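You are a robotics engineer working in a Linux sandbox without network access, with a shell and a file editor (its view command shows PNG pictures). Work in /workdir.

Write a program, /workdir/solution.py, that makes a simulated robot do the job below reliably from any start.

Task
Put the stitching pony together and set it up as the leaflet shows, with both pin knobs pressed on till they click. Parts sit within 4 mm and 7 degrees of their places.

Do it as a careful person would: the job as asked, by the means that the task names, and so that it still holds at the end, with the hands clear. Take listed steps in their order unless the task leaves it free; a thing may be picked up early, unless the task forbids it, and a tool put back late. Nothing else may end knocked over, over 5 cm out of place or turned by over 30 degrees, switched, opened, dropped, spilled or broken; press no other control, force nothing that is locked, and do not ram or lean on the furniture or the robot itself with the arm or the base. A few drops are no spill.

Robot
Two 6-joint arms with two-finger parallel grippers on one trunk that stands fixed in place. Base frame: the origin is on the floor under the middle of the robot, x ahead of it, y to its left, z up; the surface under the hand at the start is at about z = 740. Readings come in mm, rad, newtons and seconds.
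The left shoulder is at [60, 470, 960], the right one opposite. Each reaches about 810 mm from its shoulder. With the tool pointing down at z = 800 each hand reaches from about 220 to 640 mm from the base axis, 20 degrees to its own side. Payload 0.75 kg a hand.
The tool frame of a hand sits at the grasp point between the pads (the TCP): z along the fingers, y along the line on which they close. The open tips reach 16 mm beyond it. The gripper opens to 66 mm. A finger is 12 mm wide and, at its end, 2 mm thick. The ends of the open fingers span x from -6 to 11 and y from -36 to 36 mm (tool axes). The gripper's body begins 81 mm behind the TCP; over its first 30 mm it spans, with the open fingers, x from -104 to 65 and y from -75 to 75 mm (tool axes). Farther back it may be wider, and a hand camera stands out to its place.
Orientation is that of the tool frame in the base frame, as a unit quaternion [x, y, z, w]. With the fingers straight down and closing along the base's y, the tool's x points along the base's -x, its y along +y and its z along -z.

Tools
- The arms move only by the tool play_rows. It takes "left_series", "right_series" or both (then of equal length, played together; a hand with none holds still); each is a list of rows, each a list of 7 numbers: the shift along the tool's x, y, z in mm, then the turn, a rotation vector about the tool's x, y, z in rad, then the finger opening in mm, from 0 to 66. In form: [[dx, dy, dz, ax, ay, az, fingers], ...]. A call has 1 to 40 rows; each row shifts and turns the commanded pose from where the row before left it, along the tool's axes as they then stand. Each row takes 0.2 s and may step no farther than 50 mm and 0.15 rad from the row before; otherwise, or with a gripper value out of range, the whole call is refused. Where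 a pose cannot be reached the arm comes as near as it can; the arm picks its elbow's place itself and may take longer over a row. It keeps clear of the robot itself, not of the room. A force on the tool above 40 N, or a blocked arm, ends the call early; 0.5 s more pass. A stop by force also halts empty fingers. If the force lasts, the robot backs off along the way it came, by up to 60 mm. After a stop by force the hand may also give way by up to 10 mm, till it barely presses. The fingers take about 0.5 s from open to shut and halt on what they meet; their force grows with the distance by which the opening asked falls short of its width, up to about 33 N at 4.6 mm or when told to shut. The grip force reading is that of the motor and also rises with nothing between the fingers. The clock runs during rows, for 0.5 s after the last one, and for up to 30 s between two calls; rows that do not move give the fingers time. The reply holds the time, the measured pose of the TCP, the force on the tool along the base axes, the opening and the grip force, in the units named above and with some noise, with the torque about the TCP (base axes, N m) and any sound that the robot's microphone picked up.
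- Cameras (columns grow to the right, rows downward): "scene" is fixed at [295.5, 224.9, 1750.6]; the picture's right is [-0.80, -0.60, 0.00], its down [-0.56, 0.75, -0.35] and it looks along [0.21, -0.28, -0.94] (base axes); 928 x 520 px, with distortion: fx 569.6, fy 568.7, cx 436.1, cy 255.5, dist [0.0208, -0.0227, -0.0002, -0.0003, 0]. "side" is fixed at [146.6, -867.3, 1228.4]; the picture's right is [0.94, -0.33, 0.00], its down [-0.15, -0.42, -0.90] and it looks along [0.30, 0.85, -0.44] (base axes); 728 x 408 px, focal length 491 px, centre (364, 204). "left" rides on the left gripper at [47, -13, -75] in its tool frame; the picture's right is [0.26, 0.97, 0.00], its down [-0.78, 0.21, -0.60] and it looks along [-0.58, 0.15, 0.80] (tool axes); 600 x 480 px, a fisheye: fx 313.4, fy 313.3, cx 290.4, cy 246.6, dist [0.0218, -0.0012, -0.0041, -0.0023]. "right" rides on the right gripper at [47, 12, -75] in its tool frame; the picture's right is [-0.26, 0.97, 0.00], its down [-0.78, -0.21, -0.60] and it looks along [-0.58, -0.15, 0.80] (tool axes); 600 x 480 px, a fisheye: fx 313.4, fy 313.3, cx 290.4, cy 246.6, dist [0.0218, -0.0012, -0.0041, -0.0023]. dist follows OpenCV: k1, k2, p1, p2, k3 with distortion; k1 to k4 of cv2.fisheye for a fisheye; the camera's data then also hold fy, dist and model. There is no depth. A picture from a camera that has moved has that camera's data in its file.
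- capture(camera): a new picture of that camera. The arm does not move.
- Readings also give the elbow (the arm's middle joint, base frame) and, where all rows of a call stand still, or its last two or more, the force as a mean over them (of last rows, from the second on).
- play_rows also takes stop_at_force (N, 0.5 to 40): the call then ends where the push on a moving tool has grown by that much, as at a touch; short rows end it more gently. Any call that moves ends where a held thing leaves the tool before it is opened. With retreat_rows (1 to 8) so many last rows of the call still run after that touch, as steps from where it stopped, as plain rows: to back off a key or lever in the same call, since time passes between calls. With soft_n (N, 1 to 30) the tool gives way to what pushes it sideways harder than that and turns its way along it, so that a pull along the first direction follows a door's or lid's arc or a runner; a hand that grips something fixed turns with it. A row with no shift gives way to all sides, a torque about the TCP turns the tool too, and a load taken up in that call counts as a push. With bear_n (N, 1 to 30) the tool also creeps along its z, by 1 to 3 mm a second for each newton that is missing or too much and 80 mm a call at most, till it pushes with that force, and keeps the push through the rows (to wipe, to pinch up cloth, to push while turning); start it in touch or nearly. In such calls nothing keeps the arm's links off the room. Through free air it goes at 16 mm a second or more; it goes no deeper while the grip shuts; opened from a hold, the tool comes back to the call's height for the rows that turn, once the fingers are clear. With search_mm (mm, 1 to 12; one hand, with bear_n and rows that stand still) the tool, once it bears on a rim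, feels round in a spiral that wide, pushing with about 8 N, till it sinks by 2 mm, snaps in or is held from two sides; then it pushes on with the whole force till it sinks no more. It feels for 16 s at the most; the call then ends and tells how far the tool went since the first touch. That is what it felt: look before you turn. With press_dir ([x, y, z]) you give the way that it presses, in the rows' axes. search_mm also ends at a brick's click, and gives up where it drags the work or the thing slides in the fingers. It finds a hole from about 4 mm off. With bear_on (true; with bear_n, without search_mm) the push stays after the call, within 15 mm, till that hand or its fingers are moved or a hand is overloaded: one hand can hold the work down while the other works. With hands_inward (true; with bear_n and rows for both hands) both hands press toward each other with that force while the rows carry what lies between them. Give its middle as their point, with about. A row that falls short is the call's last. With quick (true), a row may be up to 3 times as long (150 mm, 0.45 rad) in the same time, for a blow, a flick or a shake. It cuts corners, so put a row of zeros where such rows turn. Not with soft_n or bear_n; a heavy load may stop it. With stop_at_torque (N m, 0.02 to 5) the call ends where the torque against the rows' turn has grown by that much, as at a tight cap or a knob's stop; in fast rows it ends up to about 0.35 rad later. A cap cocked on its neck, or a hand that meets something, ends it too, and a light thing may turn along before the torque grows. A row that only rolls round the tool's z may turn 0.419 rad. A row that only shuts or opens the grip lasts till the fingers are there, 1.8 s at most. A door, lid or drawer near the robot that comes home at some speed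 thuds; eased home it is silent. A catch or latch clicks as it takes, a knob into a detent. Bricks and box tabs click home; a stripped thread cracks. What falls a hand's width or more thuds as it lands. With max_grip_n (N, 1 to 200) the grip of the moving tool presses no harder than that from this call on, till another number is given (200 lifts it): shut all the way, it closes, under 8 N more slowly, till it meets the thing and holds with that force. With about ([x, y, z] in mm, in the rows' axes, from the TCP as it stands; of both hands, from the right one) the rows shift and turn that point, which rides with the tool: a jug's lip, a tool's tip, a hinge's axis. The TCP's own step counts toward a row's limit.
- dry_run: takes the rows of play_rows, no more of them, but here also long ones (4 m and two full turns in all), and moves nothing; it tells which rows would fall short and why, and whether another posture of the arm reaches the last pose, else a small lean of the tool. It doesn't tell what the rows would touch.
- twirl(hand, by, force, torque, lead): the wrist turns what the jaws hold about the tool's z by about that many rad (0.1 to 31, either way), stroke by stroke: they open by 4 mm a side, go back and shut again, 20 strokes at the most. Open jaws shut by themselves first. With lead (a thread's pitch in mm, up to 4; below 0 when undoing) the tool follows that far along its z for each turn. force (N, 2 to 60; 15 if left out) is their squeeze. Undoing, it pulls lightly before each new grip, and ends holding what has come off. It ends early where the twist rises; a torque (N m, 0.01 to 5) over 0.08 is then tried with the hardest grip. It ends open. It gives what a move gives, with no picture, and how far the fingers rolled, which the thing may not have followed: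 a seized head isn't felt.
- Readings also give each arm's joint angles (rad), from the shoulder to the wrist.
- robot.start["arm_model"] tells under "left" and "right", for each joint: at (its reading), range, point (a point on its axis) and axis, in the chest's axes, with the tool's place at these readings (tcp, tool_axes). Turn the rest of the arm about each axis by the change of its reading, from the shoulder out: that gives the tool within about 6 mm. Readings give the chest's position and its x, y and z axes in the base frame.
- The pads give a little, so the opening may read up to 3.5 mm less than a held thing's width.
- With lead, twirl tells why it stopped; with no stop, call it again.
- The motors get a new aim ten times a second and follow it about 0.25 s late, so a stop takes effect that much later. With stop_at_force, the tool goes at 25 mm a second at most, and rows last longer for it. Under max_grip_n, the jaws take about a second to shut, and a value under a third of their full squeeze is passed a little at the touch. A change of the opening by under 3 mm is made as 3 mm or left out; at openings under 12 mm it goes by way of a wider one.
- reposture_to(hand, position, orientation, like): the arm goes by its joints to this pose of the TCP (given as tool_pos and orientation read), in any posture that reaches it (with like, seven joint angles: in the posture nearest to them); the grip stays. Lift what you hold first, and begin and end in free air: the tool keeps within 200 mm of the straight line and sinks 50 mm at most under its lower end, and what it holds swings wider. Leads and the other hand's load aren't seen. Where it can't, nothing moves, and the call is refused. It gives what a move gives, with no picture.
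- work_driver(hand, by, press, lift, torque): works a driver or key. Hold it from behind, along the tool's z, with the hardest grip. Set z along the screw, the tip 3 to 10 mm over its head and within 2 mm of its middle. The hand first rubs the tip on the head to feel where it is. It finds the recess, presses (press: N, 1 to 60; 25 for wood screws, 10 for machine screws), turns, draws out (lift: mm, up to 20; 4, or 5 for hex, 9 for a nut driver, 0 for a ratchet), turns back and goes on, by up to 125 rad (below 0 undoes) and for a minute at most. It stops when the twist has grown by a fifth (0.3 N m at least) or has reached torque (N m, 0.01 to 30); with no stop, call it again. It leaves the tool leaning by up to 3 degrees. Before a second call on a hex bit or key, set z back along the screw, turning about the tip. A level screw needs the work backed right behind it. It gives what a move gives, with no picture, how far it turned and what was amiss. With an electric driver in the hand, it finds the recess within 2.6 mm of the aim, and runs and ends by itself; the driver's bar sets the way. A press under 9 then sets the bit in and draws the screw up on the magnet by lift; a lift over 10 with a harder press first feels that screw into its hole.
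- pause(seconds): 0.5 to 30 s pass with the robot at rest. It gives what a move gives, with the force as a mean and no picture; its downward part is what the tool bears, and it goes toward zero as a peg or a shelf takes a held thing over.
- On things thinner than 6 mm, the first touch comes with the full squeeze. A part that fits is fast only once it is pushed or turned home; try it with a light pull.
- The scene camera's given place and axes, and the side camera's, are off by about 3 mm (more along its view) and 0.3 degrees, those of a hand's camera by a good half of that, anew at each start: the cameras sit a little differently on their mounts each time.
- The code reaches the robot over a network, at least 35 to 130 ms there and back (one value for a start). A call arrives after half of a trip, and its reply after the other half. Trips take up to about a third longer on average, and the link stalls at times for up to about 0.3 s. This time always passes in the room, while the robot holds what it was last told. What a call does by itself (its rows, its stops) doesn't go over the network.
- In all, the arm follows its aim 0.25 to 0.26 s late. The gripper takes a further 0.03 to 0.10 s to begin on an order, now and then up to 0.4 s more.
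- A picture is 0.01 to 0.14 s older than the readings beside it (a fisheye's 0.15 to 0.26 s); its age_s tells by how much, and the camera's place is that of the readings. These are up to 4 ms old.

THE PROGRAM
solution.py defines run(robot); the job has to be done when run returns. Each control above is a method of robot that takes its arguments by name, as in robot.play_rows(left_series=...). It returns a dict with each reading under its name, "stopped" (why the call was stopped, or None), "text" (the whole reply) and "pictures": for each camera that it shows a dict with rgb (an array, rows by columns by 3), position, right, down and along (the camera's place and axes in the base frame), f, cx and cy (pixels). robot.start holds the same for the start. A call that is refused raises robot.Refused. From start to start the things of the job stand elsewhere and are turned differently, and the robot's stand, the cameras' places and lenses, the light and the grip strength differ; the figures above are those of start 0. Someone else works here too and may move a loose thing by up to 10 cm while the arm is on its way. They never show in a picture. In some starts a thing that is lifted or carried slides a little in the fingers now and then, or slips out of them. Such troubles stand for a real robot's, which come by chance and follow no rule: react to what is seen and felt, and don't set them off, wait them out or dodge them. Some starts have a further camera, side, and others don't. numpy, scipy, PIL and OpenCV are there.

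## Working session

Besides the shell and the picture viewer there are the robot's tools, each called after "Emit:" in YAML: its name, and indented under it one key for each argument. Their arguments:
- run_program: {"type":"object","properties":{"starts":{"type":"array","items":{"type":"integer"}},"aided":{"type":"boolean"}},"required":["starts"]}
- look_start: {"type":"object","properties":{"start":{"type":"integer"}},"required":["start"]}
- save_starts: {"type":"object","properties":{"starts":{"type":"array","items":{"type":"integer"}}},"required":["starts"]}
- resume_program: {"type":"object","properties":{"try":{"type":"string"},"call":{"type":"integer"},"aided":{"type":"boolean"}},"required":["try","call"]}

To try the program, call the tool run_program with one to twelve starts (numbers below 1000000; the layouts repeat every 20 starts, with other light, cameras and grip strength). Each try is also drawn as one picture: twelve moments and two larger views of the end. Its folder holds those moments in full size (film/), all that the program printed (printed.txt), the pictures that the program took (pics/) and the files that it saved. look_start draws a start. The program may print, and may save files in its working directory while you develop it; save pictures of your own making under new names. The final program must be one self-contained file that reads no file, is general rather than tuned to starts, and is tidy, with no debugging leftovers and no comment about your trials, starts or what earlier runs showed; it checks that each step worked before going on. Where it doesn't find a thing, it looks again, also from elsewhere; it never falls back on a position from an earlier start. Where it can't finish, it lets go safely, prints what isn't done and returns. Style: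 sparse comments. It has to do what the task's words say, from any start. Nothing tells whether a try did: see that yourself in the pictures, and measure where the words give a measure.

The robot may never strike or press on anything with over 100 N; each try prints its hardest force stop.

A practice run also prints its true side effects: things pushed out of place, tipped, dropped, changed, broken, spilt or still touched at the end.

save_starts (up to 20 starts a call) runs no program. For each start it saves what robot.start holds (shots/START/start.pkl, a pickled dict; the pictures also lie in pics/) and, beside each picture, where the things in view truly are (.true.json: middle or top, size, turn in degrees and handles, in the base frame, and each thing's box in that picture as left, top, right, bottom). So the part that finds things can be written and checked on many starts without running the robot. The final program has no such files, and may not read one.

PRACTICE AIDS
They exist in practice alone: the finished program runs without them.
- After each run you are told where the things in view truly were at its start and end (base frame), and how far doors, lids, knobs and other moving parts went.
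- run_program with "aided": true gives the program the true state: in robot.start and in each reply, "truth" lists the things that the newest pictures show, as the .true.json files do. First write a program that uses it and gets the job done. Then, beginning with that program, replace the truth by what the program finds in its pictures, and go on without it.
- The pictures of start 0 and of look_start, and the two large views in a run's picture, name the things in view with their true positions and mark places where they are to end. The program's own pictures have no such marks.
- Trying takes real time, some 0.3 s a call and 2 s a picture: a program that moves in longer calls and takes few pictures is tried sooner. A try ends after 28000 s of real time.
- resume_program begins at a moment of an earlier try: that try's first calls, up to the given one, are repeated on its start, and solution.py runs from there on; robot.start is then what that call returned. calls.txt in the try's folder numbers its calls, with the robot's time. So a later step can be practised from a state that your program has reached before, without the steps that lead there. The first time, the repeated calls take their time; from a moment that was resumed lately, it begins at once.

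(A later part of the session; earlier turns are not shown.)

```bash
cd /workdir; cat src/z_main.py
```

```text
# ---------------------------------------------------------------- the job

class Job(Worker):
    def __init__(self, robot):
        super().__init__(robot)
        self.surveyed, self.inspected, self.current, self.vetted = False, False, self.seats[0], {}

    def loose(self):
        return [thing for thing in self.scene.parts if thing.found and not thing.seat]

    def lying_on(self, thing):
        lifts = poses(np.outer([0, 6, 14, 28], EZ), np.tile(np.eye(3), (4, 1, 1))) @ thing.pose
        clear = {other: gaps(thing.shape, lifts, other.shape, other.pose, 1) for other in self.loose() if other is not thing}
        return [other for other, gap in clear.items() if gap.min() < min(gap[0], 0) - 2]

    def start_station(self, thing, room, grasps=None):
        way, within = EZ * 30, None
        for seat in self.seats:
            left, aside, tilt = seat.gauge(thing.pose)
            if seat.kind is thing.kind and not seat.thing and -5 < left < seat.travel and aside < 6 and tilt < 15 * DEG:
                way, within = seat.outward * (seat.travel + 10 - left), seat
        station = Station(self.scene, thing.kind, thing.pose, room, way, seat=within, grasps=grasps)
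        for G in thing.shunned:
            D = inv(G) @ thing.kind.alike[:, None] @ station.grasps.T
            turned = 3 - np.trace(D[..., :3, :3], axis1=2, axis2=3)
            station.cost += 4 * np.exp(-(norm(D[..., :3, 3]) / 15) ** 2 - 4 * turned)
        return station

    def seat_stations(self, kind, room):
        return [seat_station(self.scene, seat, room, short, seat.charge + (short and 3 + short / 15))
                for seat in self.seats if seat.kind is kind and not seat.thing for short in (0, *seat.shorts)]

    def before(self, kind, siblings=False):
        """The empty seats that are filled before the turn of a kind."""
        turn = next(k for k, step in enumerate(self.steps) if any(seat.kind is kind for seat in step))
        turn += siblings and len(self.steps[turn]) > 1
        return [seat for step in self.steps[:turn] for seat in step if not seat.thing]

    def future(self, thing, siblings=False, cleared=True):
        """The room as it will be when a thing's turn comes."""
        earlier = self.before(thing.kind)
        gone = [other for other in self.loose() if cleared and any(seat.kind is other.kind for seat in earlier)]
        drift = [(seat.kind.shape, shifted(seat.place(), d)) for seat in earlier if siblings
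                 and seat.kind in (JAW, COVER, BAR) for d in grid((-12, 12), (-15, 15), 0)]
        return Room(self.scene, [thing] + gone, drift, self.before(thing.kind, siblings))

    def awkwardness(self, seats, T):
        """How hard each of the seats is to get at with the base at T; the draw bar has to be taken as it lies."""
        def price(seat, short):
            filled = [other for other in self.before(seat.kind, True) if other is not seat]
            station = seat_station(self.scene, seat, Room(self.scene, self.loose(), filled=filled), short)
            if seat.kind is BAR:
                station.cost += 9 * (heights(PALM, pose(EZ * TABLE) @ BAR.alike[:, None] @ station.grasps.T).max(0) < 6)
            return station.price() + short / 8
        base, marks = self.scene.base, np.full(len(seats), 20.)
        stands, base.T = base.T, T
        for k, seat in enumerate(seats):
            for short in (0, *seat.shorts):
                if marks[k] > 3 + short / 8:
                    marks[k] = min(marks[k], price(seat, short))
        base.T = stands
        return marks

    def drags(self, room, radii):
        """Ways to drag the base by its mortises, as (end pose, move)."""
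        base, ways = self.scene.base, spin(2, np.arange(8) * np.pi / 4)[:, :, 0]
        steps = np.unique(np.multiply.outer(radii, ways).reshape(-1, 3), axis=0)
        start = Station(self.scene, BASE_BY_MORTISES, base.T, room, EZ * 5, 4.)
        for step, turn in itertools.product(steps, (0, -8, 8, -16, 16)) if start.best() else ():
            T = shifted(base.T, step) @ pose(R=rz(turn * DEG))
            if keeps_clear(base, room, np.array([blend(base.T, T, t) for t in (.3, .6, 1.1)])).all():
                end = Station(self.scene, BASE_BY_MORTISES, T, room, EZ * 5, 4.)
                for hops in filter(None, [chain(start, [end], most=1)]):
                    yield T, functools.partial(self.fetch, base, hops[0])

    def base_pushes(self, room):
        """Ways to push the base with the fingertips, as (end pose, move)."""
        base = self.scene.base
        ways = [(arm, *way) for arm in self.arms.values() for way in zip(*nudges(base, room, arm.limb))]
        ways.sort(key=lambda way: way[3])
        for k in distinct(BASE, np.array([way[4] for way in ways]).reshape(-1, 4, 4), 40, 15, 4 * DEG):
            arm, tool, shift, _, end = ways[k]
            yield end, functools.partial(self.nudge, arm, base, tool, shift, end)

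    def bring_base(self):
        """Moves the empty base, no farther than need be, if some of its seats are hard to reach; False if it stays."""
        base, room = self.scene.base, Room(self.scene, [self.scene.base])
        if base.nudged > 6 or any(seat.thing for seat in self.seats):
            return False
        marks, chosen = self.awkwardness(self.seats, base.T), None
        note('  BASE', marks)
        hard = list(itertools.compress(self.seats, marks > 4))
        for ways in (self.drags(room, (0, 20, 40)), self.drags(room, (70, 100)), self.base_pushes(room)):
            ways = list(ways) if marks.max() > 8 else []
            ways.sort(key=lambda way: self.awkwardness(hard, way[0]).sum() + np.dot(BASE.apart(way[0], base.T), (.01, 1)))
            for T, move in ways[:6]:
                there = self.awkwardness(self.seats, T)
                if there.sum() < marks.sum() - 3:
                    marks, chosen = there, move
                    note('DRAG', T[:3, 3] - base.T[:3, 3], between(base.T, T)[5] / DEG, marks)
        if chosen:
            base.nudged += 1
            chosen()
        return bool(chosen)

    def plan(self, thing, direct=True):
        """Hops that take a thing to a seat; if not direct, the first ends where it can wait for its turn."""
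        start = self.start_station(thing, Room(self.scene, [thing]))
        goals = self.seat_stations(thing.kind, self.future(thing))
        if self.lying_on(thing) or not start.best():
            return None
        hops, relays = direct and chain(start, goals, most=1, ceiling=9), []
        for _ in range(3):
            if not hops or hops[0].cost > 25:
                room = self.future(thing, not direct, False)
                relays += relay_stations(start, room) + rack_stations(self.scene, thing.kind, room)
                hops = chain(start, goals, relays, direct=direct)
        return hops

    def rank(self, seats):
        """Charges each of the seats for how much harder, once filled, it makes the others to get at."""
        def price(seat, *filled):
            return min(seat_station(self.scene, seat, Room(self.scene, self.loose(), filled=filled)).price(), 20)
        harms = [sum(price(other, seat) - price(other) for other in seats if other is not seat and not other.kind.turned)
                 for seat in seats]
        for seat, harm in zip(seats, harms):
            seat.charge = 3 * (harm - min(harms))

    def fill(self, seats):
        """Makes one move toward filling one of the seats."""
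        self.rank(seats)
        things = [thing for thing in self.scene.parts if not thing.seat and any(seat.kind is thing.kind for seat in seats)]
        plans = [(self.plan(thing), thing) for thing in things if thing.found]
        hops, thing = min(plans, key=lambda plan: plan[0][0].cost if plan[0] else np.inf, default=(None, None))
        if hops:
            note('PLAN', thing.kind.name, [hop.hand for hop in hops], hops[0].cost, 'grasp', hops[0].grasp[:3, 3], hops[0].grasp[:3, 2], hops[0].width, hops[-1].end.short)
            return self.fetch(thing, hops[0])
        for thing in things:
            if not thing.found and thing.searches < 4:
                return self.find_again(thing)
        found = [thing for thing in things if thing.found]
        if not any(self.free(thing) for thing in found) and not any(self.shuffle(thing) for thing in found):
            for thing in found:
                thing.lose()
            raise Trouble('no way to place the %s' % things[0].kind.name)

    def prepare(self):
        """Makes one move toward getting within reach what would be out of it later; False if none is needed."""
        for thing in [self.scene.base] + self.loose():
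            if thing not in self.vetted or has_moved(thing, self.vetted[thing], 10, 15):
                if self.bring_base() if thing is self.scene.base else self.bring_part(thing):
                    return True
                self.vetted[thing] = thing.T
        return False

    def bring_part(self, thing):
        """Makes one move toward getting a part out of where the pony will hem it in; False if it stays."""
        later = self.start_station(thing, self.future(thing, True)).price()
        if later < 6:
            return False
        now = self.start_station(thing, Room(self.scene, [thing])).price()
        note('  VET', thing.kind.name, thing.middle, now, later)
        return (np.isinf(later) or now < later - 2) and self.stage(thing)

    def stage(self, thing, depth=2):
        """Makes one move toward putting a thing where it can wait for its turn; False if there is none."""
        hops = self.plan(thing, direct=False)
        if not hops:
            return depth > 0 and self.free(thing, depth - 1)
        note('STAGE', thing.kind.name, [hop.hand for hop in hops], hops[0].cost, hops[0].end.T[:3, 3])
        self.fetch(thing, hops[0])
        return True

    def free(self, thing, depth=1):
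        """Makes one move toward a thing becoming fit to be picked up; False if there is none."""
        if self.lying_on(thing):
            return any(self.stage(other, depth) for other in self.lying_on(thing))
        if self.start_station(thing, Room(self.scene, [thing])).price() < 4 or thing.nudged > 7:
            return False
        near = [other for other in self.loose() if other is not thing and norm(other.middle - thing.middle) < 260]
        for frail, bearable in ((False, 9), (True, 16)):
            def start(*gone):
                return self.start_station(thing, Room(self.scene, [thing, *gone]), all_grasps(thing.kind, frail))
            station = start()
            note('  FRAIL', thing.kind.name, frail, station.price())
            if frail and station.price() < bearable:
                return self.shuffle(thing, station.grasps)
            if start(*near).price() < min(bearable, station.price() - 1):
                near.sort(key=lambda other: (start(other).price(), norm(other.middle - thing.middle)))
                if any(self.stage(other, 0) for other in near[:2]):
                    return True
        return self.draw_near(thing)

    def shuffle(self, thing, grasps=None):
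        """Picks a thing up only to set it down elsewhere, a round one upright if it can; False if it can't."""
        start = self.start_station(thing, Room(self.scene, [thing]), grasps)
        if thing.nudged > 7 or self.lying_on(thing) or not start.best():
            return False
        thing.nudged += 1
        hops = thing.kind.turned and chain(start, relay_stations(start, start.room), most=1)
        note('  SHUFFLE', thing.kind.name, hops and hops[0].cost)
        self.fetch(thing, hops[0] if hops else Hop(start, None, *start.best(), 0.))
        return True

    def pushes(self, thing, room, grasps, so_far):
        """Series of pushes, one longer than that so far, as (mark, effort, first push, end pose)."""
        _, spent, first, T = so_far
        stands, thing.T = thing.T, T
        ways = [(arm, *way) for arm in self.arms.values() for way in zip(*nudges(thing, room, arm.limb))]
        thing.T = stands
        for arm, tool, shift, cost, end in ways:
            effort = spent + 1 + cost / 3 + norm(shift) / 80 + RNG.uniform(0, .5)
            strayed = shifted(end, 6 * unit(tool[:3, 2] * [1, 1, 0]))
            remote = min(overreach(limb.origin, strayed @ grasps).min(initial=200) for limb in self.scene.limbs.values())
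            yield max(remote, -40) / 6 + effort, effort, first or (arm, thing, tool, shift, end), strayed

    def draw_near(self, thing):
        """Makes the first of a few pushes that bring a thing to where it is easier to pick up; False if it can't."""
        if not self.confirm(thing):
            return True
        thing.attach(None)
        room, grasps = Room(self.scene, [thing]), (thing.kind.alike[:, None] @ all_grasps(thing.kind).T).reshape(-1, 4, 4)
        grasps = RNG.permutation(grasps[(thing.pose @ grasps)[:, 2, 2] < -.6])[:200]
        leads, rated = [(0., 0., None, thing.T)] * 3, []
        for _ in range(4):
            series = sorted((way for lead in leads for way in self.pushes(thing, room, grasps, lead)), key=lambda way: way[0])
            ends = np.array([way[3] for way in series]).reshape(-1, 4, 4)
            rated += [(series[k][0] + min(Station(self.scene, thing.kind, ends[k], room).price(), 16) / 2, series[k][2])
                      for k in distinct(thing.kind, ends, 20, 8, 6 * DEG)]
            leads = [series[k] for k in distinct(thing.kind, ends, 8, 25, 15 * DEG)]
            if not rated or min(mark for mark, _ in rated) < -1:
                break
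        if rated:
            mark, push = min(rated, key=lambda option: option[0])
            note('NUDGE', thing.kind.name, push[0].hand, thing.middle, push[3], push[2][:3, 2], push[2][2, 3], mark, _, apply(push[4], thing.shape.middle), thing.kind.apart(push[4], thing.pose)[1] / DEG)
            self.nudge(*push)
        return bool(rated)

    def is_home(self, seat):
        left, aside, tilt = seat.gauge(seat.thing.pose)
        shift, turn = (2.5, 4.5) if seat.mends < 2 else (3.8, 6.5)
        return seat.locked or seat.clicked and np.hypot(left, aside) < shift and tilt < turn * DEG

    def mend(self, seat):
        """Makes one move toward a part sitting right; one that did so before is first looked for where it sat."""
        thing = seat.thing
        seat.mends += 1
        if seat.mends > 12:
            raise Trouble('the %s does not sit right' % thing.kind.name)
        if seat.settled is not None:
            thing.put(seat.settled, thing.parent, 1, 1)
            seat.settled = None
        if self.confirm(thing, views=2) and not self.is_home(seat):
            left, aside, tilt = seat.gauge(thing.pose)
            note('MEND', thing.kind.name, left, aside, tilt / DEG)
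            held_fast = any(other.host is seat and other.thing for other in self.seats)
            within = aside < 4.5 + left / 20 and tilt < 14 * DEG and left < seat.travel
            if seat.kind is KNOB and within and left < 1 and seat.mends > 2:
                seat.clicked = True
            elif seat.kind is WEDGE and within and seat.mends % 3 == 0:
                self.shove(self.seats[self.seats.index(seat) - 1])
            elif held_fast or within and (seat.mends % 4 or seat.kind is WEDGE):
                self.shove(seat)
            else:
                thing.unseat()

    def advance(self):
        """Makes one more move of the job; False when nothing is left."""
        if not self.surveyed:
            self.surveyed = self.survey()
            return self.surveyed
        if not self.scene.base.found:
            self.find_again(self.scene.base)
            return self.scene.base.searches < 4 or self.scene.base.found
        for arm in self.arms.values():
            if arm.held:
                self.deliver(arm)
                return True
        self.glance()
        for thing in self.scene.things:
            if not thing.found and not thing.searches:
                self.find_again(thing)
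        for step in self.steps:
            for seat in step:
                if seat.thing and not self.is_home(seat):
                    self.current, self.inspected = seat, False
                    self.mend(seat)
                    return True
                seat.settled = seat.thing and seat.thing.T
            seats = [seat for seat in step if not seat.thing]
            if seats:
                self.current, self.inspected = seats[0], False
                if not self.prepare():
                    self.fill(seats)
                return True
        if not self.inspected:
            self.inspect()
            self.inspected = True
            return True
        return False

    def inspect(self):
        """Looks the finished pony over from several sides."""
        base, seen = self.scene.base, set()
        for x, z in ((-128, 60), (-40, 80), (0, 160), (110, 50)):
            spot = apply(base.pose, (x, 0, z))
            arm = self.nearest(spot)[0]
            self.park(self.other(arm))
            if self.peer(arm, spot + grid((-15, 15), (-15, 15), 25), self.scene.parts):
                seen.update(self.look(arm.hand, [base] + [seat.thing for seat in self.seats]))
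        for thing in self.scene.parts:
            note('FINAL', thing.kind.name, thing in seen, np.array(thing.seat.gauge(thing.pose)) * [1, 1, 1 / DEG])
            if thing not in seen:
                self.examine(thing)

    def work(self):
        shaken = False
        for _ in range(240):
            try:
                if shaken:
                    shaken = False
                    self.recover()
                if not self.advance():
                    break
            except (Trouble, self.robot.Refused) as trouble:
                note('TROUBLE', trouble)
                shaken = True
                self.current.troubles += 1
                if self.current.troubles > 7:
                    print('Giving up:', trouble)
                    break
        self.finish()

    def finish(self):
        try:
            self.recover()
            for arm in self.arms.values():
                if arm.held:
                    arm.goal = None
                    self.deliver(arm)
            self.park()
        except (Trouble, self.robot.Refused) as trouble:
            print('Could not clear away:', trouble)
        undone = [seat.kind.name for seat in self.seats if not (seat.thing and self.is_home(seat))]
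        print('Not done: ' + ', '.join(undone) if undone else 'The stitching pony is set up.')


def run(robot):
    cv2.setNumThreads(1)
    Job(robot).work()
```

```bash
cd /workdir; cat src/l_handle.py
```

```text
# ---------------------------------------------------------------- handling the parts

def foremost(thing, way):
    """The middle of the end of a thing that points along way."""
    own, P = way @ thing.pose[:3, :3], thing.shape.skin
    reach = P @ (own.round() if np.abs(own).max() > .97 else own)
    return apply(thing.pose, P[reach > reach.max() - 1.2].mean(0))


def has_moved(thing, T, shift=4., turn=6.):
    distance, turned = thing.kind.apart(T, thing.T)
    return distance > shift or turned > turn * DEG


class Worker(Watcher):
    def __init__(self, robot):
        super().__init__(robot)
        self.steps = leaflet_steps(self.scene.base)
        self.seats = [seat for step in self.steps for seat in step]

    def fetch(self, thing, hop):
        """Picks a thing up, unless a close look shows that it needs another plan."""
        arm, planned = self.arms[hop.hand], thing.T
        grasp = inv(thing.pose) @ hop.start.T @ hop.grasp

        def tool(back):
            return thing.pose @ grasp @ pose(-EZ * back)
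        if not self.confirm(thing, arm, near=arm.posture(tool(BACK_OFF))) or has_moved(thing, planned, 3, 4):
            return
        self.spread(arm, hop.opening)
        thing.shunned.append(grasp)
        self.reach(arm, tool(BACK_OFF))
        shot = self.shoot(arm.hand)
        if thing.upset and thing.kind.turned and abs(thing.pose[2, 2]) < .5:
            self.scene.try_reversed(shot, thing)
        if thing not in self.look(arm.hand, [self.scene.base, thing], shot) and self.scene.presence(shot, thing) < .4:
            thing.lose()
        if not thing.found or has_moved(thing, planned, 6, 8):
            del thing.shunned[-1:]
            return
        arm.glide(tool(22))
        self.look(arm.hand, [thing])
        arm.settle(tool(20), within=1.5, axis=arm.tool[:3, 2], tries=4)
        arm.glide(tool(0))
        arm.settle(tool(0), within=1.2, tries=3)
        self.look(arm.hand, [thing])
        self.take_hold(arm, thing, hop)
        self.look(arm.hand, [thing])
        if thing is self.scene.base:
            self.drag(arm, hop.end.T @ inv(hop.start.T) @ arm.tool)
        elif not self.draw(arm, hop.start.way) and hop.start.seat:
            return self.lodge(arm, hop.start, [arm.hand])
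        self.look(arm.hand, [thing])
        note('  lifted', arm.limb.width, between(grasp, inv(thing.T)) * np.repeat([1, 1 / DEG], 3))

    def take_hold(self, arm, thing, hop):
        """Shuts the fingers on a thing, which lines up between them."""
        arm.grip(0.)
        note('  gripped', arm.limb.width, hop.width)
        if abs(arm.limb.width + 1 - hop.width) > 4.5:
            raise Trouble('missed the %s' % thing.kind.name)
        arm.held, arm.hold, arm.goal, thing.searches, thing.doubted = thing, arm.limb.width, hop.end, 0, False
        self.clicked = False
        middle, axis = apply(hop.grasp, PAD), hop.grasp[:3, 1]
        across = arm.tool[:3, 1] @ thing.pose[:3, :3]
        spin_to = np.arctan2(across[1], across[0]) - np.arctan2(axis[1], axis[0]) if thing.kind.turned else 0
        thing.attach(arm.limb.tool, pose(R=rz(spin_to)))
        thing.loosen(spread_of(thing.T, (.8, 3, .8), (4, 2, 4), middle))
        R = turn_onto(thing.T[:3, :3] @ axis, EY) @ thing.T[:3, :3]
        X = pose(apply(thing.T, middle) * [1, 0, 1] - R @ middle, R)
        self.scene.correct(thing, arm.limb.tool, X, np.linalg.inv(spread_of(X, (1e3, .3, 1e3), (1, 1e3, 1), middle)))

    def drag(self, arm, goal):
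        """Slides the held thing over the table, taking some of its weight, and aims beyond by what friction keeps back."""
        aim = shifted(goal, 7 * EZ)
        for _ in range(3):
            arm.glide(aim, 6, still=1)
            miss = arm.miss(goal, TIP) * [1, 1, 0]
            note('  DRAGGED', arm.miss(goal, TIP), arm.force)
            if norm(miss) < 4:
                break
            aim = shifted(aim, -unit(miss) * min(.7 * norm(miss), 12))

    def draw(self, arm, shift):
        """Draws the held thing free; False, and back where it was, if it sticks."""
        start = arm.tool
        for T in (shifted(start, unit(shift) * min(14, norm(shift))), shifted(start, shift)):
            arm.glide(T, 6, still=1)
            note('  draw', arm.miss(T, TIP) @ unit(shift))
            if arm.miss(T, TIP) @ unit(shift) < -6:
                arm.glide(start, 4)
                return False
        return True

    def deliver(self, arm):
        """Takes what a hand holds to its goal or, if it can't, to a free place."""
        thing, goal = arm.held, arm.goal
        if thing is self.scene.base:
            return self.leave(arm, arm.hold + 9)
        station = goal and goal.held_as(inv(thing.T), arm.hold, arm.hand) or self.refuge(arm)
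        note('  deliver', thing.kind.name, 'seat' if station.seat else 'relay', station.T[:3, 3], station.T[2, :3])
        thing.attach(thing.parent, inv(station.twin(HANDS.index(arm.hand), 0)))
        arm.goal, grip = None, thing.T
        for extra in (30, 0):
            T = station.poised(extra, arm.limb, thing.T, arm.hold)
            if not extra:
                self.reach(arm, T)
            elif slack(arm.posture(T)) < 0 or station.room.arm_gap(arm.limb, arm.posture(T)[None], arm.hold, 8)[0] < 5:
                continue
            else:
                self.go(arm, arm.posture(T))
            self.look(arm.hand, [self.scene.base, thing])
            if has_moved(thing, grip, 5, 6):
                arm.goal = goal
                return
        self.insert(arm, station) if station.seat else self.set_down(arm, station)
        if goal and not arm.held:
            del thing.shunned[-1:]

    def refuge(self, arm):
        """A station at which the held thing can be left: at rest or, failing that, as it hangs under the hand."""
        thing, room = arm.held, Room(self.scene, [arm.held])
        grasp, hanging = Grasps([inv(thing.T)], [arm.hold], [0.]), pose(R=rot(EY * np.pi)) @ thing.T
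        depth = max(apply(thing.T, thing.shape.hull)[:, 2].max(), TIP[2] + 4)
        for rests in (thing.kind.rests, [shifted(hanging, EZ * depth)]):
            Ts, charges = free_places(self.scene, thing.kind, room, np.array(rests))
            charges += np.maximum(norm((Ts[:, :3, 3] - arm.limb.origin)[:, :2]) - 540, 0) / 15
            charges += norm(Ts[:, :3, 3] - thing.middle) / 150 + 10 * (thing.kind.turned & (np.abs(Ts[:, 2, 2]) < .99))
            places = (Station(self.scene, thing.kind, Ts[k], room, grasps=grasp) for k in np.argsort(charges)[:1200])
            for place in itertools.chain(rack_stations(self.scene, thing.kind, room), places):
                station = place.held_as(grasp.T[0], arm.hold, arm.hand)
                if station and station.cost.min() < 4 + 3 * RNG.exponential():
                    return station
        raise Trouble('no place to put the %s down' % thing.kind.name)

    def feed(self, arm, tool, point, out, end, force=0.):
        """Moves the tool in to the end, pressing up to a force where it is held back; gives how far out it stays."""
        def left():
            return arm.miss(tool(0), point) @ out
        push = 3
        for s in np.r_[np.arange(left() - 3, end + 1, -3), end]:
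            if left() > s:
                arm.glide(tool(s), 3)
                note('  feed', s, arm.miss(tool(s), point), arm.force)
            while left() > s + 3.2 and push <= force and not self.clicked:
                arm.press(tool(left()), point, -out * push)
                note('    push', push, arm.miss(tool(s), point), arm.force)
                push += 3 * (left() > s + 3.2)
            if left() > s + 3.2 or self.clicked:
                break
        return left()

    def let_go(self, arm, least):
        """Opens the fingers, as far as there is room, and draws them back."""
        thing, room = arm.held, self.room(arm)
        openings = np.linspace(least, np.clip(OPEN, least, least + 18 * (thing is not self.scene.base)), 5)
        Q = np.array([arm.posture(arm.tool @ pose(-EZ * back)) for back in (0, BACK_OFF / 2, BACK_OFF)])
        gap = np.array([room.arm_gap(arm.limb, Q, opening, 6).min() for opening in openings])
        arm.follow(np.array([arm.q]))
        arm.held = None
        thing.attach(thing.seat and self.scene.base)
        arm.grip(openings[np.minimum.accumulate(gap) > gap[0] - .5][-1])
        arm.glide(arm.tool @ pose(-EZ * BACK_OFF), still=1)

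    def set_down(self, arm, station):
        thing = arm.held

        def tool(s):
            return shifted(station.T, EZ * s) @ inv(thing.T)
        self.clicked = False
        arm.glide(tool(5))
        point = apply(inv(arm.tool), foremost(thing, -EZ))
        self.feed(arm, tool, point, EZ, -8)
        note('  down', between(station.T, thing.pose) * np.repeat([1, 1 / DEG], 3))
        self.leave(arm, station.opening[0])

    def leave(self, arm, opening):
        """Lets go of a thing on the table, and sees how it has come to rest."""
        thing = arm.held
        self.let_go(arm, opening)
        rest = resting(thing.kind, thing.pose, 30, 30)
        thing.put(thing.pose if rest is None else rest, None, 2.5, 3)
        if thing not in self.look(arm.hand, [thing]):
            self.confirm(thing, arm)

    def insert(self, arm, station):
        """Feeds the held part into its seat under the eyes of both hands, and lets it go there."""
        thing, seat, other = arm.held, station.seat, self.other(arm)
        things, out = self.beside(seat) + [thing], seat.outward

        def tool(s):
            return shifted(seat.place(s), offset) @ inv(thing.T)

        def look():
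            self.watch(cameras, things)
            return seat.gauge(thing.pose)
        offset, grip, left, self.clicked = np.zeros(3), thing.T, np.inf, False
        P = apply(thing.pose, thing.shape.skin)
        lead = P[P @ out < (P @ out).min() + 25]
        lead = lead[::1 + len(lead) // 16]
        sweep = [solid for T in (tool(seat.travel), tool(station.short), tool(station.short) @ pose(-EZ * BACK_OFF))
                 for solid in arm.limb.solids(q=arm.posture(T))]
        sight = unit(lead.mean(0) - arm.limb.camera.pose[:3, 3])
        helped = self.peer(other, np.vstack([lead, lead - 14 * out]), things, sweep, across=sight)
        cameras = [other.hand, arm.hand] if helped else [arm.hand]
        look()
        if seat.kind is WASHER and self.push(other, seat.host, sweep):
            cameras = [arm.hand]
        try:
            for attempt in range(6):
                offset = unit(np.cross(out, RNG.normal(size=3))) * min(max(attempt - 1, 0), 2)
                if left < seat.travel - 3.5 and not self.draw(arm, out * (seat.travel + 6 - left)):
                    break
                arm.glide(tool(seat.travel + 6), 4)
                if has_moved(thing, grip, 8, 9):
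                    arm.goal = station
                    return self.ease(other)
                look()
                note('  doubt', np.sqrt(np.diag(thing.doubt(seat.guide))) * np.repeat([1, 1 / DEG], 3))
                point = apply(inv(arm.tool), foremost(thing, -out))
                arm.settle(tool(seat.travel + 2.5), point, .7, out)
                left = self.feed(arm, tool, point, out, seat.deep - 3.5, 0 if seat.upright else seat.force)
                if left > seat.deep and seat.upright and not self.clicked:
                    arm.feel(-out)
                    miss = arm.miss(tool(0), point)
                    left, offset = miss @ out, offset + miss - out * (miss @ out)
                    note('  FELT', thing.kind.name, left, offset)
                if left < seat.travel - 3.5 and not self.clicked:
                    self.feed(arm, tool, point, out, station.short or -6, seat.force)
                self.jolt(seat)
                left, aside, _ = look()
                note('  gauge', left, aside, _ / DEG)
                if self.clicked or left < seat.deep and aside < 5:
                    break
            else:
                raise Trouble('the %s does not go in' % thing.kind.name)
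            if not seat.clicked:
                self.press_on(arm, seat, tool(0), point, out)
                look()
        except Trouble:
            if not self.clicked and (not arm.holds() or self.draw(arm, tool(seat.travel + 10)[:3, 3] - arm.tool[:3, 3])):
                raise
        self.lodge(arm, station, cameras)

    def beside(self, seat):
        """The things that bear on a seat."""
        filled = [other for other in self.seats if other.thing and other is not seat]
        return [seat.holder] + [other.thing for other in filled if seat.host and seat.host in (other, other.host)]

    def jolt(self, seat):
        """Allows for the things round a seat having given way to a push."""
        for thing in self.beside(seat)[1:]:
            thing.loosen(spread_of(thing.T, .3 + 2 * np.abs(thing.seat.out * [1, 1, 0]), .6, thing.shape.middle))

    def lodge(self, arm, station, cameras):
        """Lets go of a part in its seat, and sees how it sits."""
        thing, seat = arm.held, station.seat
        drop = abs(seat.gauge(thing.pose)[0] * seat.out[2])
        if seat.holder is self.scene.base:
            seat.thing, thing.seat, seat.clicked = thing, seat, seat.clicked or self.clicked
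        self.let_go(arm, min(arm.hold + 1 + 2 * station.spare, OPEN))
        self.ease(self.other(arm))
        thing.forget(spread_of(thing.T, 1.2 + .6 * drop * np.abs(seat.out), 2, thing.shape.middle))
        seen = self.watch(cameras, self.beside(seat) + [thing])
        note('  SEATED', thing.kind.name, thing in seen, np.array(seat.gauge(thing.pose)) * [1, 1, 1 / DEG], between(seat.T, thing.T) * np.repeat([1, 1 / DEG], 3))
        if thing not in seen:
            self.confirm(thing)

    def press_on(self, arm, seat, T, point, out):
        """Presses ever harder until the catch clicks."""
        for force in range(6, 36, 4):
            if not self.clicked:
                arm.press(T, point, -out * force)
                note('  press', force, arm.miss(T, point), arm.force)
        seat.clicked = self.clicked
        arm.press(arm.tool, point, -out)

    def touch(self, arm, thing, T, way, opening, gap):
        """Brings the fingers to a gap short of a thing; gives the pose in which they meet it."""
        touch = inv(thing.pose) @ T
        self.clicked = False
        self.spread(arm, opening)
        self.reach(arm, shifted(T, -gap * way))
        self.look(arm.hand, [self.scene.base, thing])
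        return thing.pose @ touch

    def touching(self, arm, seat, keep_off=()):
        thing, out = seat.thing, seat.outward
        room, left = Room(self.scene, [thing], keep_off), max(seat.gauge(thing.pose)[0], 0)
        return touches(thing, room, arm.limb, foremost(thing, out), -out, seat.straddle, left)

    def push(self, arm, seat, keep_off=()):
        """Pushes a part home with the fingertips, and keeps them there; False if they can't get at it."""
        thing, out = seat.thing, seat.outward
        T, cost = self.touching(arm, seat, self.other(arm).limb.solids() + list(keep_off))
        note('  SHOVE', thing.kind.name, arm.hand, seat.gauge(thing.pose)[0], cost)
        if np.isinf(cost):
            return False
        T = self.touch(arm, thing, T, -out, seat.straddle, 16)
        point, left = tip_corner(-out @ T[:3, :3]), max(seat.gauge(thing.pose)[0], 0)

        def tool(s):
            return shifted(T, out * (s - left))
        arm.settle(tool(left + 5), point, 1., out)
        arm.pushing = seat
        force = min(seat.force + 6 * seat.mends * seat.upright, 30)
        went = np.clip(left - self.feed(arm, tool, point, out, -8, force), 0, left)
        if not seat.clicked:
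            self.press_on(arm, seat, tool(0), point, out)
        for moved in [thing] + [other.thing for other in self.seats if other.host is seat and other.thing]:
            moved.T = shifted(moved.T, -seat.out * went)
            moved.loosen(spread_of(moved.T, 1 + (1.5 + went / 5) * np.abs(seat.out), 1.5, moved.shape.middle))
        return True

    def ease(self, arm):
        """Takes the fingertips off the part on which they push."""
        seat, arm.pushing = arm.pushing, None
        if seat:
            arm.glide(shifted(arm.tool, seat.outward * 20), still=1)
            self.jolt(seat)
            self.look(arm.hand, self.beside(seat) + [seat.thing])
            note('  SHOVED', seat.kind.name, np.array(seat.gauge(seat.thing.pose)) * [1, 1, 1 / DEG])

    def shove(self, seat):
        """Pushes a part home; for the washer, the other hand holds the draw bar in."""
        bar = seat.kind is WASHER and seat.host
        self.park()
        arm = min(self.arms.values(), key=lambda arm: min(self.touching(arm, seat)[1], 99) + (
            bar and min(self.touching(self.other(arm), bar)[1], 30)))
        if bar and not self.push(self.other(arm), bar) and self.push(arm, bar):
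            self.ease(arm)
        if not self.push(arm, seat):
            raise Trouble('no way to push the %s home' % seat.kind.name)
        self.ease(arm)
        self.ease(self.other(arm))

    def nudge(self, arm, thing, T, shift, end):
        """Pushes or hooks a thing over the table with the side of the fingertips."""
        self.park(self.other(arm))
        T = self.touch(arm, thing, T, unit(shift), NUDGE_OPENING, 7)
        arm.settle(shifted(T, -7 * unit(shift)), within=1.5, tries=2)
        arm.glide(shifted(T, shift), 5, still=1)
        note('  nudge', arm.miss(shifted(T, shift), TIP), arm.force)
        arm.glide(shifted(arm.tool, EZ * 30 - 5 * unit(shift)), still=1)
        thing.put(end, None, 6, 8)
        thing.searches, thing.shunned, thing.nudged = 0, [], thing.nudged + 1
        self.confirm(thing, arm)
        note('  NUDGED', thing.found, thing.middle - apply(end, thing.shape.middle), thing.kind.apart(end, thing.pose)[1] / DEG)

    def recover(self):
        """Takes stock after a trouble, and draws the empty hands back."""
        for arm in self.arms.values():
            self.ease(arm)
            if arm.held and not arm.holds():
                arm.held.lose()
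                arm.held = arm.goal = None
            if not arm.held and np.abs(arm.q - PARK[arm.hand]).max() > .1:
                if arm.limb.width > arm.opening + 4:
                    arm.grip(min(arm.limb.width + 10, OPEN))
                Ts = [arm.tool] + [shifted(arm.tool, 45 * unit(EZ * up - arm.tool[:3, 2])) for up in (0, 1, 9)]
                Q = arm.posture(np.array(Ts))
                gap = self.room(arm).arm_gap(arm.limb, Q, arm.limb.width, 30)
                k = np.argmax(gap - 100 * (slack(Q) < -.04) - [5, 0, 3, 6])
                if k:
                    arm.glide(Ts[k], still=1)
```

```bash
cd /workdir; cat src/h_arm.py; sed -n 1,200p runs/042_start97/log.txt | cut -c1-220 | sed -n 60,130p
```

```text
# ---------------------------------------------------------------- moving the arms

class Trouble(Exception):
    """A step did not go as planned."""


def softness(q):
    """How far gravity draws each joint from its aim, and how far friction lets it trail."""
    _, fore, tool = links(q)
    outward = np.stack([np.cos(q[..., 0]), np.sin(q[..., 0]), 0 * q[..., 0]], -1)
    elbow, arm, hand = ((v * outward).sum(-1) for v in (fore[..., :3, 3], fore[..., :3, 2], tool[..., :3, 2]))
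    shoulder_load, elbow_load = .0012 * elbow + .195 * arm + .035 * hand, .195 * arm + .035 * hand
    roll_load = .2 * np.cross(tool[..., :3, 2], fore[..., :3, 2])[..., 2]
    pitch_load = .2 * (fore[..., :3, :3] @ spin(2, q[..., 3]) @ spin(1, q[..., 4]))[..., 2, 0] * -1
    none = 0 * elbow
    sag = np.stack([none, 48 * shoulder_load, 40 * elbow_load, 50 * roll_load, 27 * pitch_load + 1.5, none], -1)
    drag = np.abs(np.stack([none, 25 * shoulder_load, 20 * elbow_load, none, none, none], -1)) + [2.2, 4, 4, 3, 3.3, 2.8]
    return sag / 1000, drag / 1000


class Arm:
    def __init__(self, rig, hand):
        self.rig, self.hand, self.limb = rig, hand, rig.scene.limbs[hand]
        self.sign = np.array([-1, 1, 1, -1, 1, -1]) if hand == 'left' else np.ones(6)
        self.opening, self.told, self.aim, self.held, self.hold, self.goal = OPEN, OPEN, None, None, 0., None
        self.pushing, self.way, self.learnt = None, np.zeros(6), np.zeros((2, 6))

    @property
    def q(self):
        return self.limb.joints.q

    @property
    def tool(self):
        return self.limb.tool.pose

    def read(self, reply):
        """The angle readings are coarse; the tool's position reading sharpens them."""
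        q = np.delete(reply[self.hand + '_joint angles'], 2) * self.sign
        T = pose(reply[self.hand + '_tool_pos'] - self.limb.origin,
                 Rotation.from_quat(reply[self.hand + '_orientation']).as_matrix())
        weight = np.repeat([1 / .05, 1 / .0008], 3)
        A = tool_jacobian(q) * weight[:, None]
        q = q + np.linalg.solve(A.T @ A + np.eye(6) / .0006 ** 2, A.T @ (between(links(q)[2], T) * weight))
        self.limb.read(q, reply[self.hand + '_gripper_width'])
        self.force = np.array(reply[self.hand + '_contact_force'])

    def holds(self):
        return self.held and self.limb.width > self.hold * .6 - 1

    def lag(self, q, way):
        sag, drag = softness(q)
        return sag - way * drag + (1 - way) / 2 * self.learnt[0] + (1 + way) / 2 * self.learnt[1]

    def learn(self, moved, rate):
        miss = self.q - self.aim - self.lag(self.q, self.way)
        for row, side in zip(self.learnt, (self.way < -.9, self.way > .9)):
            row[:] = np.clip(row + rate * miss * (moved & side), -.01, .01)

    def synchronise(self):
        """Makes the commanded pose a known one again."""
        self.aim, self.way = self.q - self.lag(self.q, 0.), np.zeros(6)
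        T = links(self.aim)[2]
        try:
            self.rig.take(self.rig.robot.reposture_to(
                hand=self.hand, position=(T[:3, 3] + self.limb.origin).tolist(),
                orientation=Rotation.from_matrix(T[:3, :3]).as_quat().tolist(),
                like=np.insert(self.aim * self.sign, 2, 0).tolist()))
        except self.rig.robot.Refused:
            pass

    def play(self, aims, still=0):
        """One row for each of the aims, or more where they lie far apart."""
        fine = [self.aim] * (1 + (self.opening != self.told))
        self.told = self.opening
        for aim in aims:
            d = between(*links([fine[-1], aim])[2])
            fine += list(np.linspace(fine[-1], aim, int(max(norm(d[:3]) / 46, norm(d[3:]) / .14)) + 2)[1:])
        fine += fine[-1:] * still
        for first in range(0, len(fine) - 1, 40):
            Ts = links(fine[first:first + 41])[2]
            rows = [[*between(A, B).tolist(), float(self.opening)] for A, B in zip(Ts, Ts[1:])]
            reply = self.rig.take(self.rig.robot.play_rows(**{self.hand + '_series': rows}))
            self.aim, self.rig.stirred = fine[first:first + 41][-1], still < 2
            if reply['stopped'] or 'out of reach' in reply['text']:
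                self.rig.synchronise()
                raise Trouble(reply['stopped'] or 'the %s arm was held back' % self.hand)

    def grip(self, opening):
        self.opening = opening
        self.play([], 1)
        self.rig.stirred = False

    def follow(self, postures, still=0):
        """Passes through the postures, aiming beyond each by what gravity and friction will take."""
        ways = []
        for step in np.diff([self.q, *postures], axis=0):
            self.way = np.clip(self.way + step / .002, -1, 1)
            ways.append(self.way)
        self.play(postures - self.lag(np.array(postures), np.array(ways)), still)

    def travel(self, corners, pace=1., still=2):
        """Along straight lines in joint space, easing in and out."""
        corners = np.array([self.q, *corners])
        fine = np.vstack([np.linspace(a, b, 30, endpoint=False) for a, b in zip(corners, corners[1:])] + [corners[-1]])
        Ts = links(fine)[2]
        turn = np.arccos(np.clip(((Ts[1:, :3, :3] * Ts[:-1, :3, :3]).sum((1, 2)) - 1) / 2, -1, 1))
        effort = np.max([norm(np.diff(Ts[:, :3, 3], axis=0)) / 42, turn / .13, np.abs(np.diff(fine, axis=0)).max(1) / .2], 0)
        way = np.r_[0, np.cumsum(effort + 1e-9)] / pace
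        count = int(np.ceil(way[-1] + 1.6))
        speed = np.minimum(np.minimum(np.arange(1, count + 1), np.arange(count, 0, -1) - .4) / 1.8, 1)
        marks = np.cumsum(speed) / speed.sum() * way[-1]
        self.follow(np.array([np.interp(marks, way, column) for column in fine.T]).T, still)
        self.learn(np.abs(corners[-1] - corners[-2]) > .03, .3)
        note('travel', self.hand, 'miss', (self.q - corners[-1]) * 1000)

    def posture(self, T):
        """The joints for a tool pose, by way of what the pictures have told about the arm as it stands."""
        return self.limb.posture(T @ inv(self.limb.tool.T))

    def glide(self, T, stride=8., still=0):
        """Moves the tool along a straight line."""
        d = between(self.tool, T)
        count = int(max(norm(d[:3]), 150 * norm(d[3:])) / stride) + 1
        postures = np.array([self.posture(blend(self.tool, T, (k + 1) / count)) for k in range(count)])
        if slack(postures).min() < -.06 or np.abs(np.diff([self.q, *postures], axis=0)).max() > .5:
            raise Trouble('the %s arm does not reach' % self.hand)
        self.follow(postures, still)

    def press(self, T, point, force):
        """Leans with a force on what a point of the tool touches when the tool is at T."""
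        q, f = self.posture(T), T[:3, :3].T @ force
        torque = tool_jacobian(q).T @ np.r_[f, np.cross(point, f)]
        self.way = np.clip(torque / 500, -1, 1)
        self.play(np.linspace(self.aim, q - self.lag(q, self.way) + COMPLIANCE * torque, 4)[1:], 1)

    def feel(self, way):
        """Feels round for the hole on whose rim the held part bears."""
        ahead = between(*links([self.q, self.posture(shifted(self.tool, 5 * way))])[2])[:3]
        self.rig.take(self.rig.robot.play_rows(**{self.hand + '_series': [[0.] * 6 + [float(self.opening)]] * 4},
                                               bear_n=2, search_mm=4, press_dir=unit(ahead).tolist()))
        self.rig.synchronise()
        if not self.holds():
            raise Trouble('the part has slipped out')

    def miss(self, T, point):
        """How far a point of the tool is from where it would be at T."""
        return apply(self.tool, point) - apply(T, point)

    def settle(self, T, point=TIP, within=.6, axis=None, tries=6):
        """Edges the tool to T until a point of it is there; along the axis, less care is needed."""
        for k in range(tries + 1):
            miss = self.miss(T, point)
            if axis is not None:
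                miss = miss - .6 * axis * (axis @ miss)
            note('  settle', k, self.miss(T, point), angle(inv(T) @ self.tool) / DEG, (self.q - self.posture(T)) * 1000)
            if k == tries or norm(miss) < within + .06 * k and angle(inv(T) @ self.tool) < 1.2 * DEG:
                return norm(miss)
            q = self.posture(T)
            gap = q - self.q
            move = np.abs(gap) > np.where(gap * self.way > 0, .0005, [.0008, .0008, .001, .004, .002, .008])
            self.way = np.where(move, np.sign(gap), self.way)
            self.play([np.where(move, q - self.lag(q, self.way), self.aim)])
            self.learn(move, .6)


class Rig:
    """The robot, with the estimate of the scene that its readings and pictures feed."""

    def __init__(self, robot):
        self.robot, start = robot, robot.start
        chest = np.round(start['chest position'])
        self.scene = Scene({hand: chest + start['arm_model'][hand]['point'][1] for hand in HANDS})
        self.arms = {hand: Arm(self, hand) for hand in HANDS}
        self.fixed_cameras = [name for name in start['pictures'] if name not in HANDS]
        self.clicked, self.stirred = False, False
        self.take(start)

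    def take(self, reply):
        for arm in self.arms.values():
            arm.read(reply)
        return self.listen(reply)

    def synchronise(self):
        """A stop changes the commanded poses of both arms."""
        for arm in self.arms.values():
            arm.synchronise()

    def listen(self, reply):
        self.clicked |= bool(re.search('heard:.*(snap|click)', reply.get('text') or ''))
        return reply

    def shoot(self, name):
        if self.stirred:
            self.stirred = False
            self.take(self.robot.pause(seconds=.5))
        return Shot(self.scene, name, self.listen(self.robot.capture(camera=name))['pictures'][name])

    def other(self, arm):
        return self.arms[HANDS[arm.hand == HANDS[0]]]
60/22 TROUBLE stopped in row 1 (left hand): the force on the tool passed its limit at 40 N (the readings are from after the stop); the commanded pose is now the measured one
61/22   TEXT None (stops so far: 1, the hardest at 40 N)
61/22 == advance cpu 52.31 t 145.40
62/22   TEXT None (stops so far: 1, the hardest at 40 N)
64/24 MISSING blue reel (0.19 nan)
64/24   way left 1 24 1 1
65/24   TEXT None (stops so far: 1, the hardest at 40 N)
65/24 travel left miss [4.9 -1.7 5.9 -6.9 -0.1 10.3]
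66/24   TEXT None (stops so far: 1, the hardest at 40 N)
66/24   way right 1 24 1 1
67/24   TEXT None (stops so far: 1, the hardest at 40 N)
67/24 travel right miss [2.8 2.1 -5.5 0.1 2.4 2.3]
68/25     look right base None [0.0 0.0 0.0 0.0 0.0 0.0]
68/25     look right blue reel (False 0.00 0.00 117 0.00) [0.0 0.0 0.0 0.0 0.0 0.0]
68/25   way right 1 24 2 1
69/25   TEXT None (stops so far: 1, the hardest at 40 N)
69/25 travel right miss [0.1 2.9 -8.6 0.4 2.2 -2.1]
70/26     look right base (True 0.00 0.77 149 1.01) [-0.1 0.1 -0.0 0.0 0.0 0.1]
70/26     look right blue reel (False 0.00 0.06 111 0.68) [0.0 0.0 0.0 0.0 0.0 0.0]
70/26   way right 1 24 1 1
71/26   TEXT None (stops so far: 1, the hardest at 40 N)
71/26 travel right miss [0.4 1.7 5.0 2.8 -1.3 5.5]
72/26   TEXT None (stops so far: 1, the hardest at 40 N)
74/28 HINT blue reel True 0.77 [600.3 -140.4 764.5]
74/28   way right 1 24 1 1
75/28   TEXT None (stops so far: 1, the hardest at 40 N)
75/28 travel right miss [1.6 2.6 -3.1 -5.1 2.9 2.4]
76/29     look right base (True 0.00 0.97 126 0.76) [0.1 0.0 -0.0 0.0 -0.0 0.1]
76/29   way right 1 24 1 1
77/29   TEXT None (stops so far: 1, the hardest at 40 N)
77/29 travel right miss [-1.2 1.9 -9.7 4.6 2.5 -0.8]
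78/30     look right base (True 0.00 0.82 182 0.50) [-0.0 0.0 -0.0 0.0 0.0 0.0]
78/30   way right 1 24 1 1
79/30   TEXT None (stops so far: 1, the hardest at 40 N)
79/30 travel right miss [-1.8 4.1 -1.1 0.5 1.9 -2.8]
80/30   TEXT None (stops so far: 1, the hardest at 40 N)
80/30   way left 1 24 1 1
81/30   TEXT None (stops so far: 1, the hardest at 40 N)
81/30 travel left miss [-6.7 7.8 -9.5 -4.3 3.9 -0.9]
82/31     look left base (True 0.00 0.91 133 0.98) [0.1 0.1 0.0 -0.0 -0.0 0.0]
82/31 FOUND blue reel True 0.79 [600.4 -140.4 764.5] [-0.0 -0.0 1.0]
82/31   BASE [0.1 1.0 2.7 1.1 1.7 1.8 3.2 0.5 0.3 0.0 0.1 0.0 0.8 0.8 0.3 1.5]
82/31   VET spacer [740.1 362.4 781.0] inf inf
82/31   FRAIL spacer False inf
82/31 STAGE jaw (left left) 10.14 [599.9 474.0 747.9]
82/31   way left 1 24 2 1
83/31   TEXT None (stops so far: 1, the hardest at 40 N)
83/31 travel left miss [-1.4 4.9 -1.6 -5.6 -4.0 2.5]
84/32     look left base (True 0.00 0.94 64 0.98) [0.0 -0.0 0.1 -0.0 0.0 0.0]
84/32     look left jaw (True 0.00 0.87 180 1.43) [0.6 -0.2 -0.1 0.0 -0.1 -0.3]
84/32   way left 1 24 1 1
85/32   TEXT None (stops so far: 1, the hardest at 40 N)
85/32 travel left miss [3.3 1.5 -1.7 -11.1 0.2 6.7]
86/33     look left base None [0.0 0.0 0.0 0.0 0.0 0.0]
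86/33     look left jaw (True 0.00 0.92 152 0.93) [0.2 -0.0 -0.0 -0.0 -0.1 -0.1]
87/33   TEXT None (stops so far: 1, the hardest at 40 N)
88/33   TEXT None (stops so far: 1, the hardest at 40 N)
89/34     look left jaw (True 0.00 0.90 158 0.59) [0.0 0.0 -0.0 0.0 -0.0 0.1]
89/34   settle 0 [-0.5 0.8 1.1] 0.19 [1.1 -5.0 5.0 1.6 -0.9 -2.0]
90/34   TEXT None (stops so far: 1, the hardest at 40 N)
90/34   settle 0 [0.0 -1.2 0.4] 0.18 [-2.0 0.9 -2.9 -0.2 2.3 -5.3]
91/34   TEXT None (stops so far: 1, the hardest at 40 N)
91/34   settle 1 [-0.2 -1.3 1.8] 0.29 [-0.8 -5.1 6.0 -5.5 -1.9 1.5]
92/34   TEXT None (stops so far: 1, the hardest at 40 N)
92/34   settle 2 [0.3 -0.3 0.6] 0.31 [0.4 -1.7 2.7 -4.1 -2.8 5.1]
93/34   TEXT None (stops so far: 1, the hardest at 40 N)
94/35     look left jaw (True 0.00 0.85 138 0.79) [-0.0 -0.0 0.0 0.0 -0.0 0.1]
95/35   TEXT None (stops so far: 1, the hardest at 40 N)
95/35   gripped 43.00 43.80
96/36     look left jaw (True 1.94 0.90 124 0.71) [-0.8 -0.3 0.3 -0.2 0.2 0.1]
97/36   TEXT None (stops so far: 1, the hardest at 40 N)
```

```bash
cd /workdir; sed -n 25,62p runs/042_start97/log.txt | cut -c1-240; sed -n 48,66p runs/042_start97/calls.txt | cut -c1-260; cat runs/042_start97/printed.txt | head -20
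```

```text
26/11   way right 1 24 1 1
27/11 travel right miss [1.6 3.2 -9.9 -1.9 -0.1 0.9]
28/12   way right 1 24 1 1
29/12 travel right miss [2.8 -0.1 -1.1 -0.7 0.3 4.0]
30/13   way right 1 24 1 1
31/13 travel right miss [3.2 5.7 -3.2 -2.6 -4.2 5.1]
32/14   way right 1 24 1 1
33/14 travel right miss [5.9 -8.7 8.8 -3.4 -5.9 5.1]
34/14 == advance cpu 25.89 t 67.00
36/16   BASE [0.1 0.8 2.2 1.1 1.5 20.0 2.8 0.5 0.3 0.0 0.1 0.0 0.8 0.8 0.7 1.7]
36/16 DRAG [-14.1 -14.1 0.0] -8.00 [0.1 1.0 2.7 1.1 1.7 2.1 3.2 0.5 0.3 0.0 0.1 0.0 0.8 0.8 0.3 1.6]
36/16   way left 1 24 1 1
37/16 travel left miss [0.2 -5.5 8.8 -6.0 -3.4 2.2]
38/17     look left base (True 0.00 0.88 474 0.71) [0.0 -0.0 -0.0 -0.0 0.0 0.0]
38/17   way left 1 24 2 1
39/17 travel left miss [-0.8 -2.4 -1.1 -8.8 8.3 11.6]
40/18     look left base (True 0.00 0.83 391 1.68) [0.0 0.0 -0.0 0.0 -0.0 -0.0]
43/19     look left base (True 0.00 0.87 325 0.75) [-0.0 -0.0 0.0 0.0 -0.0 -0.0]
43/19   settle 0 [-0.6 -0.5 2.0] 0.55 [-0.9 -3.0 -4.0 -13.0 6.8 21.3]
44/19   settle 0 [0.7 -0.1 2.6] 0.25 [2.0 -4.9 -0.5 -8.7 -0.9 13.3]
45/19   settle 1 [2.0 0.0 3.0] 0.18 [3.0 -2.4 -5.7 -7.3 0.2 10.1]
46/19   settle 2 [2.5 -0.0 2.9] 0.80 [1.3 -1.5 -1.2 15.0 -3.0 -16.4]
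47/19   settle 3 [2.3 -0.0 2.7] 0.60 [1.8 -2.3 0.2 11.8 -4.9 -4.9]
49/20     look left base (True 0.00 0.86 190 0.26) [-0.0 0.0 -0.0 -0.0 0.0 -0.0]
50/20   gripped 31.10 30.50
51/21     look left base (True 0.95 0.83 182 0.57) [0.0 -0.4 -0.3 -0.1 -0.2 0.1]
52/21   DRAGGED [3.4 9.7 0.3] [8.5 -6.7 -6.1]
53/21   DRAGGED [-6.5 -5.6 3.3] [-6.3 7.6 -3.2]
54/21   DRAGGED [-3.0 -5.8 0.2] [-8.8 6.7 1.4]
56/22     look left base (True 0.95 0.85 186 1.47) [0.1 0.8 0.1 1.0 -0.2 0.3]
56/22   lifted 31.10 [-2.3 -0.1 -0.4 0.1 0.6 0.5]
56/22 == advance cpu 52.27 t 140.00
58/22   TEXT stopped in row 1 (left hand): the force on the tool passed its limit at 40 N (the readings are from after the stop); the commanded pose is now the measured one (stops so far: 1, the hardest at 40 N)
59/22   TEXT None (stops so far: 1, the hardest at 40 N)
60/22   TEXT None (stops so far: 1, the hardest at 40 N)
60/22 TROUBLE stopped in row 1 (left hand): the force on the tool passed its limit at 40 N (the readings are from after the stop); the commanded pose is now the measured one
61/22   TEXT None (stops so far: 1, the hardest at 40 N)
61/22 == advance cpu 52.31 t 145.40
48 133.1 s pause
49 133.1 s capture
50 134.4 s play_rows
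51 134.4 s capture
52 136.2 s play_rows
53 137.7 s play_rows
54 138.9 s play_rows
55 140.0 s pause
56 140.1 s capture
57 141.0 s play_rows
58 141.8 s play_rows
59 142.6 s reposture_to
60 143.4 s reposture_to
61 145.4 s play_rows
62 146.4 s pause
63 146.5 s capture
64 146.7 s capture
65 151.8 s play_rows
66 152.6 s reposture_to
```

```bash
cd /workdir; for s in 110 117; do echo == $s; grep -n -E "DRAG|BASE|TROUBLE|NUDGE" runs/042_start$s/log.txt | cut -c1-220 | head -20; done; grep -n "BASE_BY_MORTISES" src/*.py
```

```text
== 110
34:36/16   BASE [0.2 20.0 2.3 20.0 2.2 1.9 5.5 20.0 0.3 0.6 0.0 0.7 0.8 0.8 0.0 20.0]
35:36/16 DRAG [-40.0 0.0 0.0] 0.00 [0.1 1.2 0.8 1.1 1.1 0.6 3.1 0.6 0.3 0.3 0.0 0.1 0.8 0.8 0.0 1.8]
53:54/21   DRAGGED [3.8 9.5 -1.6] [7.6 -7.7 -8.6]
54:55/21   DRAGGED [-4.4 -4.6 4.3] [-2.6 3.0 -6.7]
55:56/21   DRAGGED [0.8 -1.6 6.1] [2.8 -4.4 -7.8]
61:65/25   BASE [0.1 1.2 0.8 1.2 1.1 0.6 3.1 0.6 0.3 0.3 0.0 0.1 0.8 0.8 0.0 1.8]
69:67/26 NUDGE jaw left [767.0 348.6 753.8] [5.2 74.7 -0.0] [0.6 0.2 -0.8] 765.84 -0.62 3 [795.6 389.3 753.8] 28.41
80:74/28   NUDGED True [1.2 3.1 0.0] 4.93
== 117
34:36/16   BASE [0.1 0.8 2.1 1.1 1.5 20.0 2.8 0.5 0.3 0.0 0.1 0.0 0.8 0.8 0.7 1.7]
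35:36/16 DRAG [-14.1 -14.1 0.0] -8.00 [0.1 1.0 2.7 1.1 1.7 2.1 3.2 0.5 0.3 0.0 0.1 0.0 0.8 0.8 0.3 1.6]
53:54/21   DRAGGED [3.7 11.8 -0.1] [8.0 -5.7 -7.6]
54:55/21   DRAGGED [5.1 6.0 -0.1] [-7.1 10.9 2.5]
55:56/21   DRAGGED [-8.5 -11.6 0.2] [4.4 -5.1 -9.6]
61:65/25   BASE [0.1 0.9 2.0 1.1 1.6 1.5 2.9 0.5 0.3 0.0 0.1 0.0 0.8 0.8 0.2 1.5]
280:243/83 TROUBLE stopped in row 13 (left hand): the held thing left the tool; the commanded pose is now the measured one
318:279/95 TROUBLE stopped in row 4 (left hand): the held thing left the tool; the commanded pose is now the measured one
src/b_parts.py:84:BASE_BY_MORTISES = Kind('base', BASE.shape, [], [(EX, 30.5, grid(0, (-10, 0, 10), (33, 37)))])
src/z_main.py:68:        start = Station(self.scene, BASE_BY_MORTISES, base.T, room, EZ * 5, 4.)
src/z_main.py:72:                end = Station(self.scene, BASE_BY_MORTISES, T, room, EZ * 5, 4.)
```

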